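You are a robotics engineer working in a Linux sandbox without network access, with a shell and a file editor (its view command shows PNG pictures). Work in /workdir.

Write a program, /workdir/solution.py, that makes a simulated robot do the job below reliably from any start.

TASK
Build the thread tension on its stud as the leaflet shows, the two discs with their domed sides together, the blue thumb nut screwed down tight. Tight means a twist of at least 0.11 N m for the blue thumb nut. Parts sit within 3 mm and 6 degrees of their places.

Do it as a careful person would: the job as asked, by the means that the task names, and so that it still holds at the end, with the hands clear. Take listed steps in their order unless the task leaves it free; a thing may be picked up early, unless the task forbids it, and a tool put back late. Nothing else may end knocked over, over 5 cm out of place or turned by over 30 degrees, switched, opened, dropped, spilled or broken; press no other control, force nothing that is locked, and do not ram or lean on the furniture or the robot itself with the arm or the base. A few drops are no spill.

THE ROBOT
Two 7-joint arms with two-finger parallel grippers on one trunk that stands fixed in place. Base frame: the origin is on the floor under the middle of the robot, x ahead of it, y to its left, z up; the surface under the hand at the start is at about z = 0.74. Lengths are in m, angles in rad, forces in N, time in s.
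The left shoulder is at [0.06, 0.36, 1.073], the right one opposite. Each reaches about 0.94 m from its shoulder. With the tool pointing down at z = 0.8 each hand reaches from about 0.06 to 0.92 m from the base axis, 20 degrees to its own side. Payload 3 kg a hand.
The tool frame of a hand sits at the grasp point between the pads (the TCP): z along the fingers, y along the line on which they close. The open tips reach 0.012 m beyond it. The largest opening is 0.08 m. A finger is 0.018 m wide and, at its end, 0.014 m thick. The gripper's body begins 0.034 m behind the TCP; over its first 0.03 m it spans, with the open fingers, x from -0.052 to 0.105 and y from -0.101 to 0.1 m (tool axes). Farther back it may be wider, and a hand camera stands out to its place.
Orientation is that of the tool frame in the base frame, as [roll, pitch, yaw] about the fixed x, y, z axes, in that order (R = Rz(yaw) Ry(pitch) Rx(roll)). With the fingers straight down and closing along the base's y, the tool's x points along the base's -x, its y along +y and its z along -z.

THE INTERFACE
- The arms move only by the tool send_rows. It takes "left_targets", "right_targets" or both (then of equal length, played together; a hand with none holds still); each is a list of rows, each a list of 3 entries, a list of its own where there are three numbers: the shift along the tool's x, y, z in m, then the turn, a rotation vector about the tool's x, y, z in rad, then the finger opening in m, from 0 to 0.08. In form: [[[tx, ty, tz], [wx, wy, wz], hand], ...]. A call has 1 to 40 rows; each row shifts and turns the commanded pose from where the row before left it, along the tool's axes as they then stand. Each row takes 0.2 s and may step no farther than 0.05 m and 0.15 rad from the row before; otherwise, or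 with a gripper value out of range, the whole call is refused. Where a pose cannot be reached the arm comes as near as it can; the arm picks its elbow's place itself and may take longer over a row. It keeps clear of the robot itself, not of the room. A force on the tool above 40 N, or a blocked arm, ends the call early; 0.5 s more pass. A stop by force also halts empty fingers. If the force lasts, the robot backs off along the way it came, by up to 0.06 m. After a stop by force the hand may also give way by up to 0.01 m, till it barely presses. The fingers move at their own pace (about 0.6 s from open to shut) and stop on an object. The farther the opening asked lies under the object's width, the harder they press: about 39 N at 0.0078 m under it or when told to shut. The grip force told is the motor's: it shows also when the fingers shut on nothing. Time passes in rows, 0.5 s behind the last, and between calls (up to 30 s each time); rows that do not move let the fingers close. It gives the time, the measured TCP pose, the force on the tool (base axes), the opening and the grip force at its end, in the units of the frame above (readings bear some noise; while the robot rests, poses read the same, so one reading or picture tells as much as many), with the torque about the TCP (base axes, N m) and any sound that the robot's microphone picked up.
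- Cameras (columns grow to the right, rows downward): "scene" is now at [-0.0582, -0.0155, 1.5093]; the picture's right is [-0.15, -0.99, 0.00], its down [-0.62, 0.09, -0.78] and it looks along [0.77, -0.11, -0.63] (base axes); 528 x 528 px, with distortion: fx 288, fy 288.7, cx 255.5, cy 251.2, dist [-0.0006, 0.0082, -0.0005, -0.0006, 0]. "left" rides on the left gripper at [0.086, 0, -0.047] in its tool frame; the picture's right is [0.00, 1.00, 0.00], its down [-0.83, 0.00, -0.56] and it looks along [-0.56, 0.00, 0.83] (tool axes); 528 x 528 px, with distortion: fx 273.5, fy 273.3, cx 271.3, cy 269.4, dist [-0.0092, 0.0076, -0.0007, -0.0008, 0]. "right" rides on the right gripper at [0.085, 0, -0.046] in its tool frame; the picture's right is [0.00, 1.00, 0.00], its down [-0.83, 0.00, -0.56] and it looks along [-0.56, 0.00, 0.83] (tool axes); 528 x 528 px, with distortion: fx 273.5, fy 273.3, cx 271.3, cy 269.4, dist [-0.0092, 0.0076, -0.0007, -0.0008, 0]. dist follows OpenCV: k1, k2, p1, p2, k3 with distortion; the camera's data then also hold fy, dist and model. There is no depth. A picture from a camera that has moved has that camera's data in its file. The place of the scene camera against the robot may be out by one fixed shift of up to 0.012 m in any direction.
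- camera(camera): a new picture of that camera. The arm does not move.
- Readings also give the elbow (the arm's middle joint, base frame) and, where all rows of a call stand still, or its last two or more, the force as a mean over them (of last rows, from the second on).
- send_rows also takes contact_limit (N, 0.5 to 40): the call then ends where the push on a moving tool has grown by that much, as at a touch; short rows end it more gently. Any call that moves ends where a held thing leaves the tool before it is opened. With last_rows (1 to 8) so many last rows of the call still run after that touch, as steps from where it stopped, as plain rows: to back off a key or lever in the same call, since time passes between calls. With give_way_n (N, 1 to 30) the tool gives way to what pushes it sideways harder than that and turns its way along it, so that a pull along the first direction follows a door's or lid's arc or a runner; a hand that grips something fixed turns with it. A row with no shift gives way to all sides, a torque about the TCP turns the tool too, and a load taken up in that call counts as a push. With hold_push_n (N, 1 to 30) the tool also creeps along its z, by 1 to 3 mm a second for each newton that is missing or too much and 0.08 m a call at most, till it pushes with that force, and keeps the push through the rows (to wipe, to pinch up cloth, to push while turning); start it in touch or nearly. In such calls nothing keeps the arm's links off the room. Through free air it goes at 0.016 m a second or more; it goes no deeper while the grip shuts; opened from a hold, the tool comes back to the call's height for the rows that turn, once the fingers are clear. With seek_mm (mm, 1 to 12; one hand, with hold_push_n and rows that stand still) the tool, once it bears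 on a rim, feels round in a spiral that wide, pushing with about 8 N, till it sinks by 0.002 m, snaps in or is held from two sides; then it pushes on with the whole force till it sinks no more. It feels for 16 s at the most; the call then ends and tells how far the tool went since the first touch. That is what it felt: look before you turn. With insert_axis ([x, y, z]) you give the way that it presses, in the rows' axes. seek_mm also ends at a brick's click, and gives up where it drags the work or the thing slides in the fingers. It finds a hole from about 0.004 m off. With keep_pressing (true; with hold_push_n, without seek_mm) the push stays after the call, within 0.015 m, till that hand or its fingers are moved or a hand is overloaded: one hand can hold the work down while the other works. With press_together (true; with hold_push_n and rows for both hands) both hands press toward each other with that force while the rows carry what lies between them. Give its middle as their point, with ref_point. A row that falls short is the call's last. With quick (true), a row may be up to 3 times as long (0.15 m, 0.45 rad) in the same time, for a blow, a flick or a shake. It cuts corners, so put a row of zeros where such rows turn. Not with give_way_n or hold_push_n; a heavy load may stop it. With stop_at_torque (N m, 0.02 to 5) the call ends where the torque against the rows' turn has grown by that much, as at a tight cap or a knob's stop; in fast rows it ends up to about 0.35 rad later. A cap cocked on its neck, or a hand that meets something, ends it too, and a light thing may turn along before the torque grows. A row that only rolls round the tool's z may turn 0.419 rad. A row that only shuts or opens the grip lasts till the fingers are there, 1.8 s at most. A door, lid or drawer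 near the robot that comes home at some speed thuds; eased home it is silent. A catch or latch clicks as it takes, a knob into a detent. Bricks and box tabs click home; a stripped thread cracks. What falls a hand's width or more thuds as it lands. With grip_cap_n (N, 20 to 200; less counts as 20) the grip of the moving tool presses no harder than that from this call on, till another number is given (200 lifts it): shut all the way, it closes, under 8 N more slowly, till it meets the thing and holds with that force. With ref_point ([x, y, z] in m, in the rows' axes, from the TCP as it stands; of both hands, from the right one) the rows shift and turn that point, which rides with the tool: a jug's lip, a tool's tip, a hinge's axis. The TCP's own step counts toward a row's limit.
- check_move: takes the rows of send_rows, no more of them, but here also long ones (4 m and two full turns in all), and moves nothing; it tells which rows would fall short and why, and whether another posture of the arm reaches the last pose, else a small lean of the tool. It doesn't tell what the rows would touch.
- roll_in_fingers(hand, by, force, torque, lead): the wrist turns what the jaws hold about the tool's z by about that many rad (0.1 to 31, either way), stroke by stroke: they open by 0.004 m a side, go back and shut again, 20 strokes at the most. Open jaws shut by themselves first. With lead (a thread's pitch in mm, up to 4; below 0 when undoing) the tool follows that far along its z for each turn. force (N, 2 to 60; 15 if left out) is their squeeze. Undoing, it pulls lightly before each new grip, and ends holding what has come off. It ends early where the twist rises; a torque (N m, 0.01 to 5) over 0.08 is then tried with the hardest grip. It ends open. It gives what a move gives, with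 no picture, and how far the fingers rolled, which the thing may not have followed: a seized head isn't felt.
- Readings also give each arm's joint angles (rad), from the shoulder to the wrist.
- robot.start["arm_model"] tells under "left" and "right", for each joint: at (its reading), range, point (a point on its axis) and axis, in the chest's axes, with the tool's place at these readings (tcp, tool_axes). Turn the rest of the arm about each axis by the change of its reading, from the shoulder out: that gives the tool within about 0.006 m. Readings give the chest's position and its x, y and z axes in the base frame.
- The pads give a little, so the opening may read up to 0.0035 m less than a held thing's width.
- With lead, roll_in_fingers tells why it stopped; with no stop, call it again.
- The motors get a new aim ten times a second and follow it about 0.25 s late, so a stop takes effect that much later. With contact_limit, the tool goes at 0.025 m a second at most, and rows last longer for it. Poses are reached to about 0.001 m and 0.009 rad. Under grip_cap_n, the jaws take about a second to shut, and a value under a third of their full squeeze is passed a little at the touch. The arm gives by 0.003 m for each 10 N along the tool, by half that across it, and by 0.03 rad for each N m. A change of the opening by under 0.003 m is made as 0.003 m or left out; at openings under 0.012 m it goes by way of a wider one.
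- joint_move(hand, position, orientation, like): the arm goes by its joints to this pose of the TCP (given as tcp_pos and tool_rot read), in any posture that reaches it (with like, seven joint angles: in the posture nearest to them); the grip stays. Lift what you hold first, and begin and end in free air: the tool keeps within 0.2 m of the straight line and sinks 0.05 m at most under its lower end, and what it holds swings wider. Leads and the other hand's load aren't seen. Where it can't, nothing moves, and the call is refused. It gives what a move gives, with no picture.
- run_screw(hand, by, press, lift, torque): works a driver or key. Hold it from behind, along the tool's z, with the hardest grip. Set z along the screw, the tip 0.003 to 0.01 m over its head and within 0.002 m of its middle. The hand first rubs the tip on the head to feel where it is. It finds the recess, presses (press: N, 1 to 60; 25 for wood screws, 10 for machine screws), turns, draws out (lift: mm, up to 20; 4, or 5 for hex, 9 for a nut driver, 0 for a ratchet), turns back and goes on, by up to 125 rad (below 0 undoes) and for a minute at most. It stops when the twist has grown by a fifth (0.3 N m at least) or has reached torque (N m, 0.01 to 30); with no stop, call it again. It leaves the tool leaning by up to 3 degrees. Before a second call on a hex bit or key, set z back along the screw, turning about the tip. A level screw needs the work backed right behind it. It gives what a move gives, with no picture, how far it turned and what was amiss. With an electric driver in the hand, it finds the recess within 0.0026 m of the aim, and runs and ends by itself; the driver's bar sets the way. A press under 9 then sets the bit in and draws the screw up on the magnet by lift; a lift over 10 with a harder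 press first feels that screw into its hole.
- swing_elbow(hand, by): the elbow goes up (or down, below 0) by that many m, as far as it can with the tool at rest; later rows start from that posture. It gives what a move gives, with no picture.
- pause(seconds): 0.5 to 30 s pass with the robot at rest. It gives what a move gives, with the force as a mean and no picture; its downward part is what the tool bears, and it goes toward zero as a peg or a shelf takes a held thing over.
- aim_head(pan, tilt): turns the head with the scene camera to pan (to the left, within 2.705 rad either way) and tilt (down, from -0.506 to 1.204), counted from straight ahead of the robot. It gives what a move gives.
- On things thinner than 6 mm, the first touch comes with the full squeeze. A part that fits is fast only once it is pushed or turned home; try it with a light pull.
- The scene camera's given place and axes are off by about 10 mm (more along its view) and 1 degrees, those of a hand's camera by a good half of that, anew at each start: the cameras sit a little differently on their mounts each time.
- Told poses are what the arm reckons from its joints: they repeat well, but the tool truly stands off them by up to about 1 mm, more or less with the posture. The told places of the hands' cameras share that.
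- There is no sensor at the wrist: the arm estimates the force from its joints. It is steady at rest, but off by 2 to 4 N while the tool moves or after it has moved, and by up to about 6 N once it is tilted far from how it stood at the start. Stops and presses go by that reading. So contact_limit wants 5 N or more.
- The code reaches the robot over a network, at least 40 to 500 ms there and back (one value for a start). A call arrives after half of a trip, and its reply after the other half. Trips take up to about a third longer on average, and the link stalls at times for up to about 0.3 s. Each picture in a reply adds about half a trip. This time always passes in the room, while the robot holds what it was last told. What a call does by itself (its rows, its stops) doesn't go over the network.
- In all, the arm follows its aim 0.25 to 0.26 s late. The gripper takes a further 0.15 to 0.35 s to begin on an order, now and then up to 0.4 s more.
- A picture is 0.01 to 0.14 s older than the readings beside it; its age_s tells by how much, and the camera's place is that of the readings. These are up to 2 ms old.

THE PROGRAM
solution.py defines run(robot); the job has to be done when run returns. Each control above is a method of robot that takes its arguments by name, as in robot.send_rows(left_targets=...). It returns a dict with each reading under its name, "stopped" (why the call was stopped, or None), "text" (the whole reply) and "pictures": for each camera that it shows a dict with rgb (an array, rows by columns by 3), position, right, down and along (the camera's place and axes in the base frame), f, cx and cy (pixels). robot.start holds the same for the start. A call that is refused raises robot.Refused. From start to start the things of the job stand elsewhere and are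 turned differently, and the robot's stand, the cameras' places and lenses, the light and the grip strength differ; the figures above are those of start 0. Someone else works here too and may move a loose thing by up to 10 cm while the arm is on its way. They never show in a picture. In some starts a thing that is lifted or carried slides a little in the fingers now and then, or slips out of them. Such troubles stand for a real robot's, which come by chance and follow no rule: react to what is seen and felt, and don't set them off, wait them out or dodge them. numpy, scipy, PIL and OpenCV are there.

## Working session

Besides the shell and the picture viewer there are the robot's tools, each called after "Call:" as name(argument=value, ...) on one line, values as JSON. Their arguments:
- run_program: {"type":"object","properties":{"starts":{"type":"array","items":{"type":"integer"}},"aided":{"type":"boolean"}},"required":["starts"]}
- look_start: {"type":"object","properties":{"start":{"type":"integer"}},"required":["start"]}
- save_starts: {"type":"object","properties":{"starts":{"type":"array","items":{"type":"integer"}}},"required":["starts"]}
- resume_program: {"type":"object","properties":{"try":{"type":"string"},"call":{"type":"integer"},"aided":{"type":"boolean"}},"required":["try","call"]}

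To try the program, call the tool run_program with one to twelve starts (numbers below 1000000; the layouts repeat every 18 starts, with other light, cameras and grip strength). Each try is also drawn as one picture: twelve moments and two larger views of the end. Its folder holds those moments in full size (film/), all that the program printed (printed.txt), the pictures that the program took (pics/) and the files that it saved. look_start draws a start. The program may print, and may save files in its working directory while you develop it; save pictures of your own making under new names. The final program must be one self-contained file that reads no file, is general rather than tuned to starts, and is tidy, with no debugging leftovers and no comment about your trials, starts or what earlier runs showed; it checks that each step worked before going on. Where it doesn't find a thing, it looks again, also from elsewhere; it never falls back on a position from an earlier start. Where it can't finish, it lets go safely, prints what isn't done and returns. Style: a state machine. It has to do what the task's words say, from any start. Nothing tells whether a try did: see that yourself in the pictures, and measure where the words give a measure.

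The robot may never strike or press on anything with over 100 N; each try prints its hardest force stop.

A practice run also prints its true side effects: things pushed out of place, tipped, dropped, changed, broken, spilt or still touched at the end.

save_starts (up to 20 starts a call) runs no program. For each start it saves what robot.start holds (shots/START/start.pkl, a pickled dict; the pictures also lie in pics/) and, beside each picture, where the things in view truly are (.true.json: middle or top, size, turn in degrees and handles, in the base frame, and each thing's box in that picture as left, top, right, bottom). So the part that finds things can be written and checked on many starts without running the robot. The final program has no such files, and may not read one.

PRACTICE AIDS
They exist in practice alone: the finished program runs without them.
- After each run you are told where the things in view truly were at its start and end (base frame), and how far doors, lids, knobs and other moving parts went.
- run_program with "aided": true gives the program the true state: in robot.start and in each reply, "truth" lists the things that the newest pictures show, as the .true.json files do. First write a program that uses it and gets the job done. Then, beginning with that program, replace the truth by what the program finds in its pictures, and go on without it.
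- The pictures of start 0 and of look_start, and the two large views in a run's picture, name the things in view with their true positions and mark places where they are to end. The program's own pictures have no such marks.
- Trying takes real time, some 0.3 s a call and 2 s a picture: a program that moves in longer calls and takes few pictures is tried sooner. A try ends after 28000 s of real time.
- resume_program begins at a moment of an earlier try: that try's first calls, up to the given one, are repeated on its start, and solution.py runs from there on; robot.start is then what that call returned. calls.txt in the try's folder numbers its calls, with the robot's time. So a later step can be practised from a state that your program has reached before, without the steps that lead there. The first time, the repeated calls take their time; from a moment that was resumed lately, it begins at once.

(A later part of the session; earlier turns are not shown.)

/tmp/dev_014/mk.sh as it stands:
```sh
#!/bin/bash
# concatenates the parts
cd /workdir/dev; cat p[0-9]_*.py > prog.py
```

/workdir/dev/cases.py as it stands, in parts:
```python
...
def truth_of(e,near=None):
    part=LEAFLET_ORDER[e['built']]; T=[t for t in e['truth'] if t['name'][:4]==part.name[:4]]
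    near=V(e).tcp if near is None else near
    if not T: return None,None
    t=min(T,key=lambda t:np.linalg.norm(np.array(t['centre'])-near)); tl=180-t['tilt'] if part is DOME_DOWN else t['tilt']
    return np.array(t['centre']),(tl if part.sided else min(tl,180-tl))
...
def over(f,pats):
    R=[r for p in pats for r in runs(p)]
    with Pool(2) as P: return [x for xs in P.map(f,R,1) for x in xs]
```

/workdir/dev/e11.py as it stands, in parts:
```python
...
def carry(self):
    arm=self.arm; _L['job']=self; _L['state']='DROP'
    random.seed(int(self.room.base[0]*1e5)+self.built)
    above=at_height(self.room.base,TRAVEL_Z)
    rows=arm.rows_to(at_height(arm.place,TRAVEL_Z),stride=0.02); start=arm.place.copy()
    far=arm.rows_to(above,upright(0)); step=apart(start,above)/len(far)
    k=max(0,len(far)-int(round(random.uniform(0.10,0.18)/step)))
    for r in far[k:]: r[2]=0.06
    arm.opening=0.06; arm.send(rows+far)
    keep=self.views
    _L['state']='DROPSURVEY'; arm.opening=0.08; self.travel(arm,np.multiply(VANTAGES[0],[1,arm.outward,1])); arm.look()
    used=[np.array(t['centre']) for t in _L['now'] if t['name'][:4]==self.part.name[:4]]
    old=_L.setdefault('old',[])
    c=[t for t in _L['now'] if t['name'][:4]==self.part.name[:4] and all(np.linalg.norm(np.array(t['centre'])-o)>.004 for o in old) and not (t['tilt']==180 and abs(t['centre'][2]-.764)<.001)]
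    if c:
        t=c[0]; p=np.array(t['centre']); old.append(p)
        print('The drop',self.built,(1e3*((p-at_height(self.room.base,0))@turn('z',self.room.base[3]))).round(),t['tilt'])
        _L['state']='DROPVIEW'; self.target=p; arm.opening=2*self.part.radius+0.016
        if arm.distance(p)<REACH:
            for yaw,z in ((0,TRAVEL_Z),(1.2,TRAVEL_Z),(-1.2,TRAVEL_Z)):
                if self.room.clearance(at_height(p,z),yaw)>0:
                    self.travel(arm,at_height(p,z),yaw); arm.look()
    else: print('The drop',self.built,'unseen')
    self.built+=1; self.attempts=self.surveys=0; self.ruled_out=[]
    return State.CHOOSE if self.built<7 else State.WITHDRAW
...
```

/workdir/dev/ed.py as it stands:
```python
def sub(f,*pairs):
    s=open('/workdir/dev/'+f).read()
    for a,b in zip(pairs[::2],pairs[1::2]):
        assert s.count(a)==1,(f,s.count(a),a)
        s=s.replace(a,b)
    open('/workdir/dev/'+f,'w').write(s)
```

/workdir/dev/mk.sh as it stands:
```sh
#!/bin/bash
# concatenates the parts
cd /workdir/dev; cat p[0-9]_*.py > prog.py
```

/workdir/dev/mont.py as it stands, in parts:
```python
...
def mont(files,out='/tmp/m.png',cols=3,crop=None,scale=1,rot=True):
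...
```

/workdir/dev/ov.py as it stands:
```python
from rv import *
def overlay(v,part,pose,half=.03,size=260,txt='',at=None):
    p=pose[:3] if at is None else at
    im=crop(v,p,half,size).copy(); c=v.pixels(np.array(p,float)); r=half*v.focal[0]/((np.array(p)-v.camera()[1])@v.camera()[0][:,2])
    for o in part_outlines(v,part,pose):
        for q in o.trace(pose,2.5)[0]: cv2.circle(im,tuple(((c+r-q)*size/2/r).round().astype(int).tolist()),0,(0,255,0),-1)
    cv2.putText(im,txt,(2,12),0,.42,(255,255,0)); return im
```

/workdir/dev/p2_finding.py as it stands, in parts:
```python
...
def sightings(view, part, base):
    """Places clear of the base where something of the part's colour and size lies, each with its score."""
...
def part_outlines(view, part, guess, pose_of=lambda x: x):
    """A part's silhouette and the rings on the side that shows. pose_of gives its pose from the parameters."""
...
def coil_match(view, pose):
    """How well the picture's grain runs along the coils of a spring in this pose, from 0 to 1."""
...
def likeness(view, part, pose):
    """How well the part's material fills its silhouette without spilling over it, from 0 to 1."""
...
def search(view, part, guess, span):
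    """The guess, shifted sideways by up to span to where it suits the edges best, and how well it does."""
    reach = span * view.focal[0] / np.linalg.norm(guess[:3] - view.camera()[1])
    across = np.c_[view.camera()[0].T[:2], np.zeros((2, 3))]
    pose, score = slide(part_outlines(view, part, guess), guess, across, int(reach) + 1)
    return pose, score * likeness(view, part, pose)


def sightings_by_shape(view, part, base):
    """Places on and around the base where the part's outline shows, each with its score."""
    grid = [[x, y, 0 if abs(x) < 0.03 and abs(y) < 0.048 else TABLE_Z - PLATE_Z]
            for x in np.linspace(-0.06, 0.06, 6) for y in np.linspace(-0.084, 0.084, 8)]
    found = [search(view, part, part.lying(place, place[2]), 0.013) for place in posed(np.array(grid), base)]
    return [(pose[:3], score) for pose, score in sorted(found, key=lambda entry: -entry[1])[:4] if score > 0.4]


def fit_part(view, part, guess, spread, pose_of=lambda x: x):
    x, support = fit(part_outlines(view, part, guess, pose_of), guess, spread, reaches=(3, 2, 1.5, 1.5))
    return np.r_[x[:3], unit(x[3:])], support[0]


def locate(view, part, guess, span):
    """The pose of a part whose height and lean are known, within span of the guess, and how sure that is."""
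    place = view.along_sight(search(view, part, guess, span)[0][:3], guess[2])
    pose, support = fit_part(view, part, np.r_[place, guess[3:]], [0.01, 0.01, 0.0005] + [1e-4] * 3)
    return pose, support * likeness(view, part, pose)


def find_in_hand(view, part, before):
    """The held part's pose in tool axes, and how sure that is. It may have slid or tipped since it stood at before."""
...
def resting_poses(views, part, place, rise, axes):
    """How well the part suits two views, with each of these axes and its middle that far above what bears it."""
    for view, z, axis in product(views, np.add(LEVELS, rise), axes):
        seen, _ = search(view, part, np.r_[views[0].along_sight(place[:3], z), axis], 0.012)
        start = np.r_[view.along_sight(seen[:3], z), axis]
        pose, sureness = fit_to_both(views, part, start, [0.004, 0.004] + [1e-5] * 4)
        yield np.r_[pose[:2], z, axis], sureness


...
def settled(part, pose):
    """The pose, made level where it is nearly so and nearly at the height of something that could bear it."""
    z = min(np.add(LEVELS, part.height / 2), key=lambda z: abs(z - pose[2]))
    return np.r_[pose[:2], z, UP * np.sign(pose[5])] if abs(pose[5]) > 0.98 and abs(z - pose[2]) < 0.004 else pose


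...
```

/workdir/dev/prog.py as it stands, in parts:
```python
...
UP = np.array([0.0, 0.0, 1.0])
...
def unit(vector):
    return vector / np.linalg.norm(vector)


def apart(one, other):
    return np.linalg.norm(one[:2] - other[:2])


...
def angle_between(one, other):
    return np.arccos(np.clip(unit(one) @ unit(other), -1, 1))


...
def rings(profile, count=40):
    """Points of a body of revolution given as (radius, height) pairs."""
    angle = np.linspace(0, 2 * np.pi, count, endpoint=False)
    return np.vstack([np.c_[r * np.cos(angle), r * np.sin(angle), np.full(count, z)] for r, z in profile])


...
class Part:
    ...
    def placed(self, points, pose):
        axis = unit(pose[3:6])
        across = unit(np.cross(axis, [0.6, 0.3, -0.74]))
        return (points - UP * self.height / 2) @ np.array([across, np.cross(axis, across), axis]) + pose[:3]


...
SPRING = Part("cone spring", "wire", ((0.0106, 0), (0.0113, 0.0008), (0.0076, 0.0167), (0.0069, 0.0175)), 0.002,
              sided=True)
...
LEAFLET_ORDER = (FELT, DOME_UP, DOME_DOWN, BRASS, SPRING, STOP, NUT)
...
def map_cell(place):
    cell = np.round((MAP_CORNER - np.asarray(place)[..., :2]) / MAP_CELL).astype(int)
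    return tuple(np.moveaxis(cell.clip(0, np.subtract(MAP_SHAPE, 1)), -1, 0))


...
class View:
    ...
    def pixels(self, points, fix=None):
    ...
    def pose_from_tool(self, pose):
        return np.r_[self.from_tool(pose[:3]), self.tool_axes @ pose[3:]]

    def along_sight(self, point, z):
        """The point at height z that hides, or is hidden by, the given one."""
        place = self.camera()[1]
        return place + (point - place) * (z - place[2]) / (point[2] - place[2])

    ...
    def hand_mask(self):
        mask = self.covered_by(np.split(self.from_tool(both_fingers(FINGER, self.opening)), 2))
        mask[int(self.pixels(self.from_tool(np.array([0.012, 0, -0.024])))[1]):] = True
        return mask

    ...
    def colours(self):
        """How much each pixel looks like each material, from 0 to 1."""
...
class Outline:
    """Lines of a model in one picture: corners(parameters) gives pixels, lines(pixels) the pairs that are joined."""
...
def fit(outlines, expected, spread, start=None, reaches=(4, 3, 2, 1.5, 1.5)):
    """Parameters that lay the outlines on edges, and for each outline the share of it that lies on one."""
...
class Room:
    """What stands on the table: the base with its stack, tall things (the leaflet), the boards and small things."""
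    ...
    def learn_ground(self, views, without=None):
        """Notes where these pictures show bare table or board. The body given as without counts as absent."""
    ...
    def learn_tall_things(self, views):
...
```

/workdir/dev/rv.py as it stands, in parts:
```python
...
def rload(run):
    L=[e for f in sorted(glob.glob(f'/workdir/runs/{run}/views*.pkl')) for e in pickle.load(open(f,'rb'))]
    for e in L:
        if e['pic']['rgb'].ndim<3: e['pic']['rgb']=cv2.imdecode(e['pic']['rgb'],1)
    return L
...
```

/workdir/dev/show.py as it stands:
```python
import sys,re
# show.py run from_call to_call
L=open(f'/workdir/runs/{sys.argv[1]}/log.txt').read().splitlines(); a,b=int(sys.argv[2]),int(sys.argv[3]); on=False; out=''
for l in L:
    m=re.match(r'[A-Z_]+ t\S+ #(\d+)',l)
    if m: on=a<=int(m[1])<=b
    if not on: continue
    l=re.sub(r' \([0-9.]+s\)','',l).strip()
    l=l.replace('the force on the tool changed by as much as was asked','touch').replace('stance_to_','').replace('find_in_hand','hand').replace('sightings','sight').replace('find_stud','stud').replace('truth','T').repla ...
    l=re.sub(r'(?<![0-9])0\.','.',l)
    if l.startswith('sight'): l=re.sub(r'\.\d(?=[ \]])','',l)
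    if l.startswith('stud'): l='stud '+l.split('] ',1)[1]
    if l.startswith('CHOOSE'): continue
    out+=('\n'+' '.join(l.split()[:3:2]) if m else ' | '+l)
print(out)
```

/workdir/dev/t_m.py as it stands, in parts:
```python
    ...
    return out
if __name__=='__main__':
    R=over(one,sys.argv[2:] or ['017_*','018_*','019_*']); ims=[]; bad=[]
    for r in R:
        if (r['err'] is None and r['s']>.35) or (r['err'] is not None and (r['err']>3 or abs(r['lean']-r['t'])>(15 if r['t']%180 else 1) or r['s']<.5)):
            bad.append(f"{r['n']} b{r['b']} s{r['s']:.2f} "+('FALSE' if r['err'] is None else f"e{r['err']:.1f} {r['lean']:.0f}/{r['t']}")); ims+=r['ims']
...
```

View /tmp/m.png

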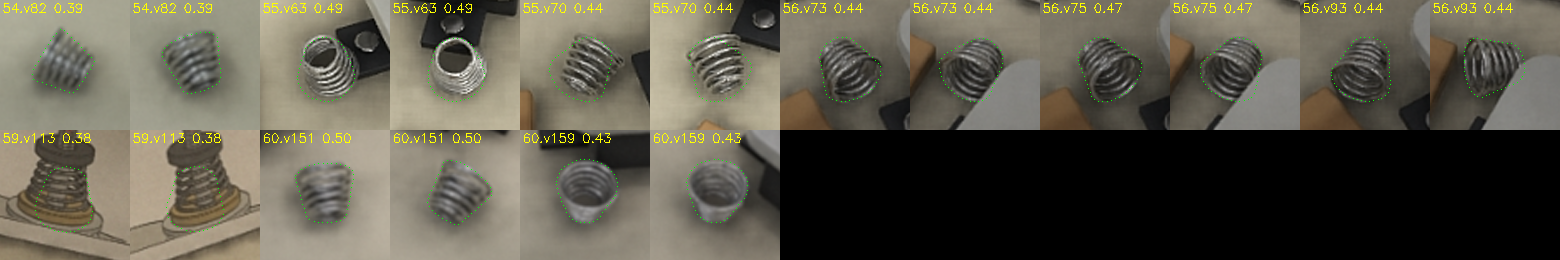

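```bash
cd /workdir/dev; sed -i "s/r\['s'\]>.35/r['s']>.2/; s/r\['s'\]<.5)/r['s']<.4)/" t_m.py; OMP_NUM_THREADS=1 python3 t_m.py; cat > t_sg.py <<'E'
from cases import *
def one(r):
    L=rload(r); base=next(e['base'] for e in L[3:] if e['base'] is not None); out=[]
    room=Room(base); room.learn_ground([V(e) for e in L[:2]]); room.learn_tall_things([V(e) for e in L[:2]])
    for i,e in enumerate(L):
        if not(i<2 or e['built']==4 and e['state'] in('SURVEY','DROPSURVEY','INSPECT')): continue
        c,t=truth_of(dict(e,built=4)); v=V(e)
        if c is None or apart(c,base)<.005: continue
        px=v.pixels(c); vis=(px>8).all() and (px<520).all() and not v.hand_mask[int(px[1]),int(px[0])]
        S=sightings(v,SPRING,base)+([(p,s/2) for p,s in sightings_by_shape(v,SPRING,base)] if e['state']=='INSPECT' else [])
        S=[(p,s) for p,s in S if room.to_tall[map_cell(p)]>-.01]
        hit=[s for p,s in S if apart(v.along_sight(c,p[2]),p)<.014]; miss=[s for p,s in S if apart(v.along_sight(c,p[2]),p)>=.014]
        out.append(f"{i}{e['state'][0]}:"+(f"{max(hit+[0]):.2f}" if vis else '-')+f"/{max(miss+[0]):.2f}")
    return [r[:3]+r[9:]+' '+' '.join(out).replace('0.00','0').replace('0.','.')]
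if __name__=='__main__': print('\n'.join(over(one,sys.argv[1:] or ['017_*','018_*','019_*'])))
E
OMP_NUM_THREADS=1 python3 t_sg.py
```

```text
017_41.2 b2 s0.38 e1.3 180/0 | 017_45.5 b5 s0.73 e0.7 1/0 | 018_10.v28 b2 s0.85 FALSE | 019_54.v37 b2 s0.46 e1.2 160/21 | 019_54.v41 b2 s0.69 FALSE | 019_54.v82 b4 s0.39 e1.2 104/104 | 019_55.v32 b2 s0.77 FALSE | 019_55.v46 b3 s0.74 FALSE | 019_55.v63 b4 s0.49 e3.3 0/16 | 019_56.v20 b1 s0.79 FALSE | 019_56.v22 b1 s0.48 FALSE | 019_58.v11 b1 s0.75 e3.2 180/180 | 019_58.v22 b1 s0.66 e3.3 180/180 | 019_58.v47 b2 s0.73 FALSE | 019_59.v33 b1 s0.83 e3.2 180/180 | 019_59.v107 b4 s0.22 FALSE | 019_59.v113 b4 s0.38 FALSE | 019_59.v115 b4 s0.35 FALSE | 019_59.v117 b4 s0.34 FALSE | 019_61.v21 b1 s0.31 FALSE | 019_61.v23 b1 s0.43 FALSE | 019_61.v30 b1 s0.29 FALSE | 019_61.v52 b2 s0.70 FALSE
0 22 s [0.759 0.781 0.866] err [0.7 1.1 2.6] false 0 0 t 1.0
1 52 s [0.653 0.707 0.822] err [1.3 2.2 3.3] false 6 0.79 t 1.7
2 32 s [0.377 0.625 0.792] err [1.3 2.4 3. ] false 5 0.85 t 1.7
3 22 s [0.659 0.694 0.851] err [0.9 1.6 2. ] false 1 0.74 t 1.0
4 41 s [0.391 0.444 0.74 ] err [0.8 1.7 3.3] false 20 0.38 t 5.1
5 21 s [0.732 0.957 0.985] err [0.9 1.8 2.9] false 0 0 t 0.7
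6 17 s [0.732 0.898 0.976] err [1.1 2.1 2.4] false 0 0 t 1.6
01738 0S:.90/.23 1S:-/.20 27D:.97/0
01740 0S:.92/0 1S:-/0 33D:.84/.28
01741 0S:.93/.23 1S:.68/.26
01743 0S:.93/0 1S:-/.21 33D:.44/0
01745 0S:.97/0 1S:-/.23 33D:0/0
01747 0S:.86/0 1S:-/.22 29D:0/0
01748 0S:.93/.27 1S:-/.23
01749 0S:.86/.22 1S:-/.29 31D:.24/.31
01810 0S:.86/0 1S:-/.42
01811 0S:.90/.24 1S:-/0 58I:-/.24
01812 0S:.93/.39 1S:-/.28
0189 0S:.94/0 1S:-/.29
01954 0S:.95/.31 1S:.91/0 60S:.93/0 61S:.95/.29 62I:-/0 66S:.76/.25 67S:.93/0 68I:-/0 72S:.95/0 73S:.88/.22 74I:-/0 79S:.49/.48 80S:.93/.33 81I:.92/0 89S:.98/0 90S:-/.36 91I:-/0 100S:.98/.23 101S:-/0 102I:-/0
01955 0S:.90/.23 1S:-/0 60S:.34/.28 61S:0/0 62I:.49/0 67S:.52/.28 68S:-/0 69I:.64/0
01956 0S:.90/0 1S:-/0 68S:.62/0 69S:0/0 70I:0/0 84S:.62/.28 85S:0/.20 86I:0/0
01957 0S:.91/0 1S:-/.21 79S:.96/0 80S:-/0 81I:.92/0
01958 0S:.96/.49 1S:-/0
01959 0S:.87/.32 1S:.88/0 77S:.84/0 78S:.51/.29 79I:.62/0 84S:0/.46 85S:-/.26 86I:.39/0
01960 0S:.97/0 1S:-/0 141S:.91/0 142S:.99/.22 143I:.79/0 148S:.98/0 149S:.82/.32 150I:.92/0 156S:.65/0 157S:.54/0 158I:0/0
01961 0S:.94/0 1S:-/.35
```

View /tmp/m.png

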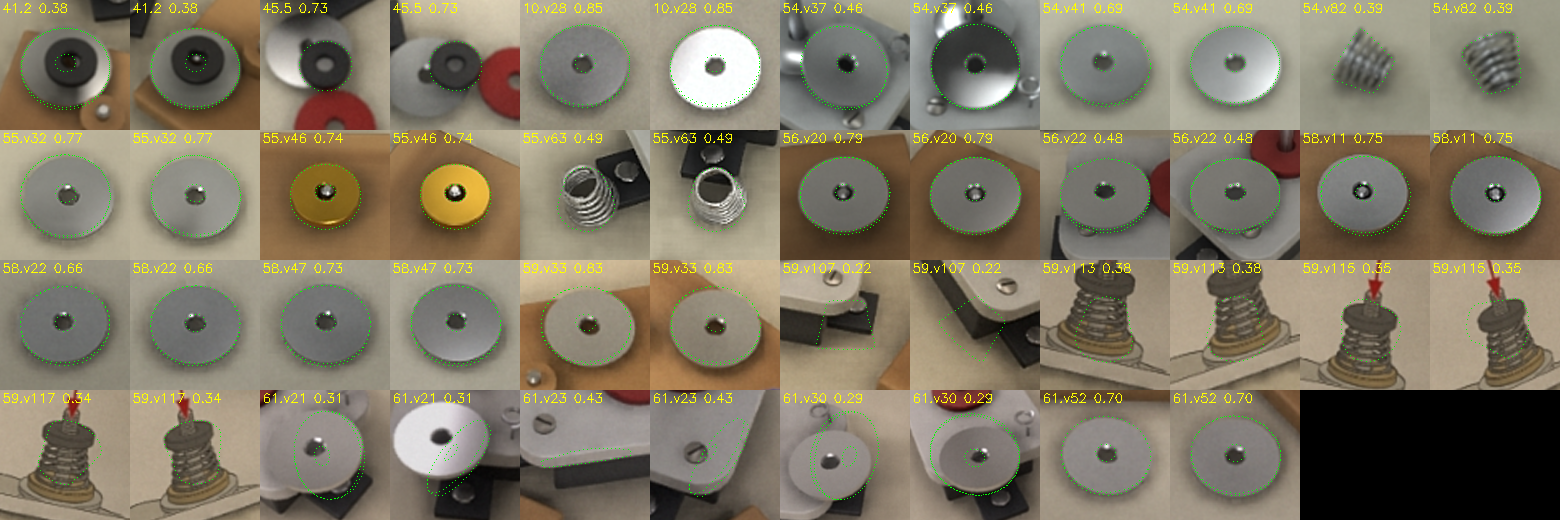

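```bash
cd /workdir; python3 dev/show.py 019_start61 47 106 | sed 's/| stud[^|]*//; s/view\([0-9]*\) #[0-9]* [a-z]* /v\1/g; s/,(\[.773,-.193,.764\],180)//g; s/w\.0[0-9]* //g' | cut -c1-420
```

```text
SURVEY #47 | v16[549.9 210.3 1080.5 0 0] T[([.701,.011,.78],180)] | v17[551.4 -210.7 1080.0 0 -0] T[([.701,.011,.78],180)] | sight [774 -195 764].82 [714 - 764].53 | sight [771 -192 764].91
INSPECT #54 | v18[700.7 58.8 857.1 0 -0] T[([.701,.011,.78],180)] | locate [697.7 60.1 784.3 0 0 1.00] .05 | sight [716 1 764].51 | sight_by_shape [700 13 783].64 [681 87 777].43 [722 5 741].41
MEASURE #56 | v19[771.3 -192.6 858.1 0 -0] T[([.701,.011,.78],180)] | sight [772 -192 764].97 | v20[772.7 -192.2 857.7 -.92 -0] T[([.701,.011,.78],180)] | hole_rise -1.7 | hole_rise -1.9 | measure [772.7 -193.0 764.2 0 0 -1.00] .80
MEASURE #61 | v21[714.5 -.9 857.7 .78 -0] T[([.701,.011,.78],180)] | sight | v22[714.6 -.2 857.6 1.84 -0] T[([.701,.011,.78],180)] | hole_rise 3.7 | hole_rise 4.5 | measure [705.7 12.8 771.6 -.76 .03 .65] .33
MEASURE #65 | v23[681.4 86.1 858.2 0 -0] T[([.701,.011,.78],180)] | sight [716 -2 764].54 | v24[681.5 87.6 858.3 -1.05 0] T[([.701,.011,.78],180)] | hole_rise -2.0 | hole_rise 4.5 | measure [679.4 77.6 756.0 .85 .13 .50] .48
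SURVEY #70 | v25[459.2 339.3 1059.8 0 0] T[([.701,.011,.78],180)] | v26[459.2 -339.8 1059.4 -.01 -0] T[([.701,.011,.78],180)] | sight [718 -6 764].51 | sight [772 -192 764].69
INSPECT #77 | v27[701.9 59.4 858.4 -.92 -0] T[([.701,.011,.78],180)] | locate [701.9 63.4 783.6 0 0 1.00] .05 | sight [775 -195 764].87 [707 -7 764].52 | sight_by_shape [700 16 785].74 [718 -14 749].55 [715 -18 736].52 [711 -15 740].49
MEASURE #79 | v28[774.9 -195.7 858.7 0 -0] T[([.701,.011,.78],180)] | sight [774 -192 764].98 | v29[774.2 -193.0 858.2 -.91 -0] T[([.701,.011,.78],180)] | hole_rise -1.8 | hole_rise -1.8 | measure [772.9 -193.3 764.2 0 0 -1.00] .84
MEASURE #84 | v30[708.3 -6.5 856.8 .26 0] T[([.701,.011,.78],180)] | sight | v31[708.1 -8.1 857.7 1.31 -0] T[([.701,.011,.78],180)] | hole_rise -2.0 | hole_rise -2.0 | measure [699.0 2.9 794.0 .28 .88 -.38] .36
MEASURE #88 | v32[700.3 16.5 857.2 0 0] T[([.701,.011,.78],180)] | sight [717 5 764].44 | v33[717.9 5.3 857.7 1.05 0] T[([.701,.011,.78],180)] | hole_rise -1.5 | hole_rise -1.2 | measure [701.5 12.4 780.2 0 0 -1.00] .76
GRASP #93 | grasp [701.5 12.4 789.7 -1.57 0] | #95 t194.4 STOP stopped in row 7 (left hand): touch |  z=[.702,.0115,.7992] w=.0446
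MEASURE #96 | v34[700.9 13.3 857.9 0 0] T[([.701,.011,.78],180)] | sight [719 5 764].41 | v35[719.2 4.4 857.8 1.05 -.01] T[([.701,.011,.78],180)] | hole_rise -1.0 | hole_rise -1.2 | measure [701.7 12.1 780.2 0 0 -1.00] .80
GRASP #100 | grasp [698.8 9.3 789.7 .79 0] | v36[698.9 9.6 790.1 .79 0] T[([.701,.011,.78],180)] | locate [701.3 12.3 780.1 0 0 -1.00] .95
CHECK_HOLD #105 | v37[698.7 10.0 815.0 .79 0] T[([.701,.011,.805],180)] | hand [-3.5 -.0 10.2 0 0 1.00] 1.00 | hole_rise .0
TURN_OVER #106
```

```bash
cd /workdir/dev; python3 - <<'E'
from ed import sub
sub('p2_finding.py',
"""        seen, _ = search(view, part, np.r_[views[0].along_sight(place[:3], z), axis], 0.012)
        start""","""        seen, _ = search(view, part, np.r_[views[0].along_sight(place[:3], z), axis], 1.1 * part.radius)
        start""",
"""def fit_part(view, part, guess, spread, pose_of=lambda x: x):
    x, support = fit(part_outlines(view, part, guess, pose_of), guess, spread, reaches=(3, 2, 1.5, 1.5))
    return np.r_[x[:3], unit(x[3:])], support[0]
""","""def fit_part(view, part, guess, spread, pose_of=lambda x: x):
    x, support = fit(part_outlines(view, part, guess, pose_of), guess, spread, reaches=(3, 2, 1.5, 1.5))
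    return np.r_[x[:3], unit(x[3:])], support[0] * likeness(view, part, pose_of(x))
""",
"""    pose, support = fit_part(view, part, np.r_[place, guess[3:]], [0.01, 0.01, 0.0005] + [1e-4] * 3)
    return pose, support * likeness(view, part, pose)
""","""    return fit_part(view, part, np.r_[place, guess[3:]], [0.01, 0.01, 0.0005] + [1e-4] * 3)
""")
E
./mk.sh; cat > t_h.py <<'E'
from cases import *
def one(r):
    L=rload(r); out=[]
    for i,e in enumerate(L):
        if e['state'] not in('GRASP','CHECK_HOLD','ALIGN') or (e['state']=='ALIGN' and L[i-2]['state']=='ALIGN'): continue
        part=LEAFLET_ORDER[e['built']]; v=V(e); c,t=truth_of(e); n=f"{r[1:3]}_{r[9:]}.v{i}"
        if c is None or np.linalg.norm(c-v.tcp)>.025: continue
        if e['state']=='GRASP':
            if t%180: continue
            g=settled(part,np.r_[e['target'][:2],c[2],UP*(1 if t==0 else -1)]); p,s=locate(v,part,g,.004)
            out.append(('final',e['built'],n,s,(p[:3]-c)@v.tool_axes*1e3,0,overlay(v,part,p,.025,150,n))); out.append(('meas',e['built'],n,1,(g[:3]-c)@v.tool_axes*1e3,0,None))
        else:
            h,s=find_in_hand(v,part,e['held']); p=v.pose_from_tool(h); lean=np.degrees(angle_between(p[3:],UP)); lean=lean if part.sided else min(lean,180-lean)
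            out.append(('hand',e['built'],n,s,(p[:3]-c)@v.tool_axes*1e3,lean-t,overlay(v,part,p,.025,150,n)))
    return out
if __name__=='__main__':
    R=over(one,sys.argv[1:] or ['018_*','019_*'])
    for k in('meas','final','hand'):
        for b in range(7):
            T=[r for r in R if r[:2]==(k,b)]; E=np.array([r[4] for r in T])
            print(k,b,len(T),'s',np.percentile([r[3] for r in T],[0,10,50]).round(2),'mean',np.median(E,0).round(1),'p90',np.percentile(abs(E),90,axis=0).round(1))
    B=[r for r in R if r[0]!='meas' and (abs(r[4]).max()>2.8 or abs(r[5])>8 or r[3]<.45)]
    print(' | '.join(f"{r[2]} {r[0]}{r[1]} s{r[3]:.2f} {r[4].round(0)} {r[5]:.0f}" for r in B)); mont([r[6] for r in B][:50],cols=10,rot=False)
E
OMP_NUM_THREADS=1 python3 t_h.py
```

```text
meas 0 15 s [1. 1. 1.] mean [-0.5 -0.3 -0.1] p90 [1.5 1.  0.1]
meas 1 26 s [1. 1. 1.] mean [-0.2  0.2 -0.2] p90 [1.3 1.8 0.2]
meas 2 22 s [1. 1. 1.] mean [-0.5 -0.5 -0.2] p90 [1.7 1.7 0.2]
meas 3 17 s [1. 1. 1.] mean [-0.5  0.1 -0. ] p90 [1.4 1.1 0.2]
meas 4 25 s [1. 1. 1.] mean [-0.2  0.2  0.2] p90 [1.7 0.9 0.3]
meas 5 17 s [1. 1. 1.] mean [-0.2 -0.1  0. ] p90 [1.5 1.2 0. ]
meas 6 14 s [1. 1. 1.] mean [-0.4 -0.4  0. ] p90 [1.2 1.4 0. ]
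final 0 15 s [0.81 0.87 0.96] mean [ 0.3  0.1 -0.7] p90 [0.9 1.  1. ]
final 1 26 s [0.52 0.69 0.89] mean [-0.2  0.3 -0.6] p90 [1.1 0.9 1.1]
final 2 22 s [0.   0.73 0.93] mean [ 0.2 -0.1 -0.9] p90 [1.  0.6 1.5]
final 3 17 s [0.83 0.88 0.92] mean [ 0.1  0.1 -0.4] p90 [1.2 1.  0.9]
final 4 25 s [0.33 0.51 0.71] mean [-1.9 -0.   0.5] p90 [2.8 0.5 1.1]
final 5 17 s [0.08 0.67 0.91] mean [-0.4  0.2 -0.4] p90 [1.5 1.3 0.9]
final 6 14 s [0.93 0.98 1.  ] mean [-0.1 -0.  -0.5] p90 [0.9 1.4 1. ]
hand 0 41 s [0.77 0.88 0.98] mean [-0.2  0.  -0.6] p90 [1.5 0.8 1.3]
hand 1 52 s [0.32 0.38 0.63] mean [-0.1  0.1 -0.3] p90 [1.5 1.  1.2]
hand 2 52 s [0.18 0.54 0.91] mean [-0.   0.  -0.5] p90 [0.9 1.2 1.3]
hand 3 41 s [0.82 0.88 0.98] mean [-0.2  0.1 -0.5] p90 [1.1 1.  1.1]
hand 4 48 s [0.   0.14 0.61] mean [-0.9  0.   0.2] p90 [4.9 1.1 3.5]
hand 5 37 s [0.7  0.79 0.97] mean [-0.  -0.  -0.3] p90 [1.  0.9 1.1]
hand 6 30 s [0.84 0.96 1.  ] mean [-0.2 -0.3 -0.6] p90 [1.3 1.  0.9]
18_10.v18 hand1 s0.42 [ 0. -1. -1.] -0 | 18_10.v19 hand1 s0.38 [ 0. -1. -1.] -0 | 18_11.v21 hand1 s0.37 [-0.  0. -0.] -0 | 18_11.v22 hand1 s0.35 [ 0. -0.  0.] 0 | 18_11.v50 final4 s0.52 [-4. -1.  2.] 0 | 18_11.v51 hand4 s0.36 [-5.  0.  4.] 13 | 18_11.v52 hand4 s0.40 [-7. -0. -3.] -2 | 18_11.v53 hand4 s0.29 [-10.  -0.  11.] 8 | 18_12.v17 hand1 s0.44 [-0.  0. -0.] 0 | 18_9.v51 hand2 s0.18 [ 0.  1. -0.] 0 | 19_54.v22 hand1 s0.54 [-3.  1. -0.] -2 | 19_54.v40 hand2 s0.33 [-4. -0. -1.] 140 | 19_54.v71 final4 s0.72 [-3.  0.  0.] 0 | 19_54.v77 final4 s0.76 [-3.  0.  0.] 0 | 19_54.v122 final5 s0.08 [-3. -1.  1.] 0 | 19_55.v41 final2 s0.00 [ 0. -0.  0.] 0 | 19_55.v73 hand4 s0.15 [-4.  1. -3.] -82 | 19_55.v74 hand4 s0.11 [-2.  2. -1.] -105 | 19_55.v75 hand4 s0.12 [-4.  2. -0.] -97 | 19_55.v88 hand4 s0.00 [-3.  0.  4.] -74 | 19_55.v89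 hand4 s0.00 [-4.  0.  2.] -91 | 19_55.v90 hand4 s0.04 [-1.  0.  8.] -91 | 19_55.v94 hand4 s0.66 [-5. -0.  2.] 8 | 19_55.v100 hand4 s0.42 [-1. -0. -0.] 1 | 19_56.v30 hand1 s0.45 [-1.  0. -0.] 0 | 19_56.v44 hand2 s0.45 [-4.  0. -0.] 4 | 19_56.v45 hand2 s0.42 [-0.  1. -2.] 0 | 19_57.v39 hand1 s0.41 [-0.  0.  0.] -1 | 19_57.v40 hand1 s0.41 [-1. -0.  0.] -1 | 19_58.v30 hand1 s0.32 [-1. -1. -1.] 0 | 19_58.v31 hand1 s0.37 [-4. -1. -4.] 16 | 19_59.v36 hand1 s0.88 [-4.  0.  1.] -1 | 19_59.v46 hand1 s0.38 [ 0.  1. -0.] 0 | 19_59.v47 hand1 s0.36 [ 0.  1. -1.] 0 | 19_60.v59 hand1 s0.71 [-4. -0.  1.] 3 | 19_60.v154 hand4 s0.27 [-8. -1.  9.] -72 | 19_60.v155 hand4 s0.22 [-8. -2.  2.] -91 | 19_60.v161 final4 s0.33 [-1. -0.  0.] 0
```

View /tmp/m.png

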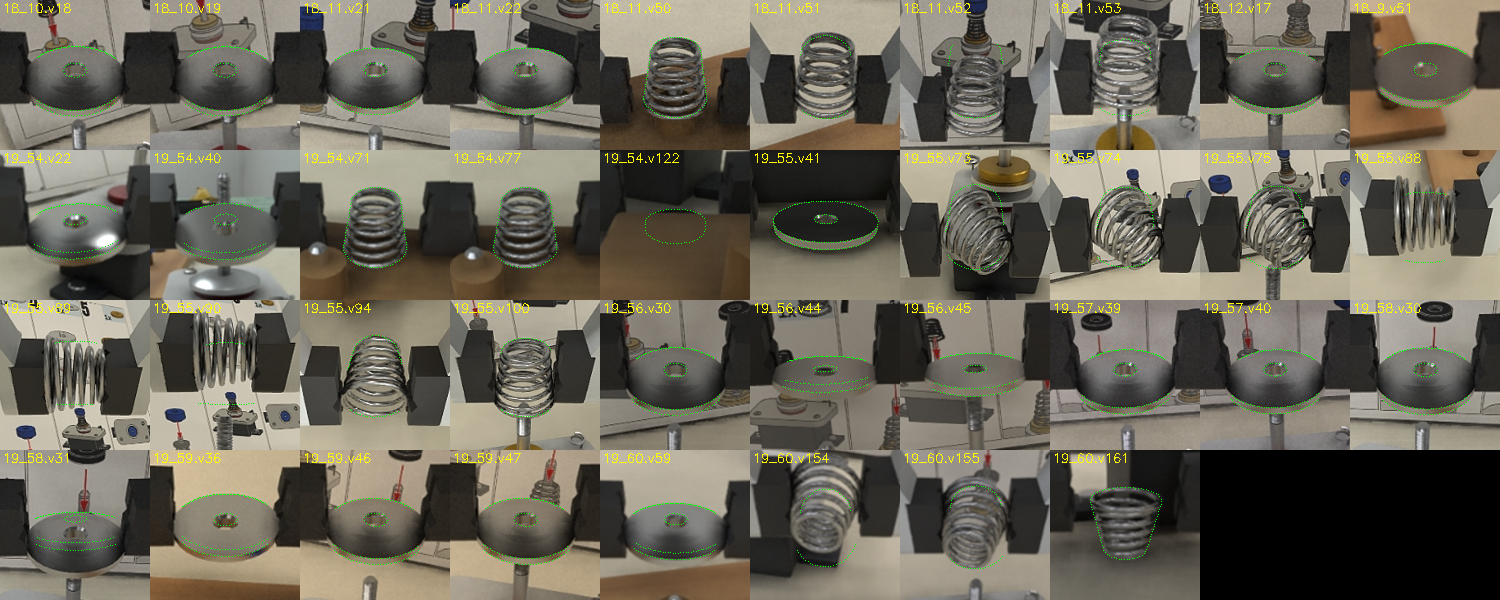

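```bash
cd /workdir/dev; cat > t_sp.py <<'E'
from cases import *
def one(r):
    L=rload(r); out=[]
    for i,e in enumerate(L):
        if e['built']!=4 or e['state'] not in('GRASP','CHECK_HOLD','MEASURE'): continue
        v=V(e); c,t=truth_of(e)
        if c is None or t>1 or apart(c,v.tcp)>.025: continue
        if e['state']!='CHECK_HOLD': c=settled(SPRING,np.r_[c,UP])[:3]
        out.append((e,c))
    return out
R=over(one,['018_*','019_*']); R=[x for x in R if x[0]['state']!='MEASURE'][::2]+[x for x in R if x[0]['state']=='MEASURE'][::4]
n=len(R); print(n)
def prof(x): r0,z0,r1,z1=x[:4]; return ((r0-.0007,z0),(r0,z0+.0008),(r1,z1-.0008),(r1-.0007,z1))
O=[]; Vs=[V(e) for e,_ in R]
for k,((e,c),v) in enumerate(zip(R,Vs)):
    O.append(Outline(v,lambda x,k=k,c=c,v=v:v.pixels(SPRING.placed(rings(prof(x),24),np.r_[c+x[4+3*k:7+3*k]-UP*.0005,UP])),hidden=v.hand_mask))
x,s=fit(O,np.r_[.0113,0,.0076,.0175,np.zeros(3*n)],np.r_[[.003]*4,[.0004]*3*n],reaches=(3,3,2,1.5,1.5))
print(x[:4]*1e3,s.round(2),np.mean([x[4+3*k:7+3*k]@v.tool_axes for k,v in enumerate(Vs)],0)*1e3)
ims=[]
for k in range(0,20,2):
    v=Vs[k]; p=np.r_[R[k][1]-UP*.0005,UP]; ims.append(overlay(v,SPRING,p,.018,150)); 
for k in range(0,20,2):
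    v=Vs[k]; p=np.r_[R[k][1]-UP*.0005,UP]; v.rgb=np.dstack([(v.colours['wire']*255).astype(np.uint8)]*3); ims.append(overlay(v,SPRING,p,.018,150,'%.2f'%coil_match(v,p)))
mont(ims,cols=10,rot=False)
E
OMP_NUM_THREADS=1 python3 t_sp.py
```

```text
34
[10.987  0.618  7.633 17.681] [0.82 0.82 0.69 0.86 0.76 0.5  0.46 0.58 0.56 0.8  0.81 0.54 0.78 0.61 0.83 0.79 0.49 0.46 0.6  0.66 0.88 0.94 0.72 0.95 0.8  0.61 0.85 0.79 0.75 0.95 0.84 0.95 0.52
 0.94] [-0.026  0.158 -0.   ]
```

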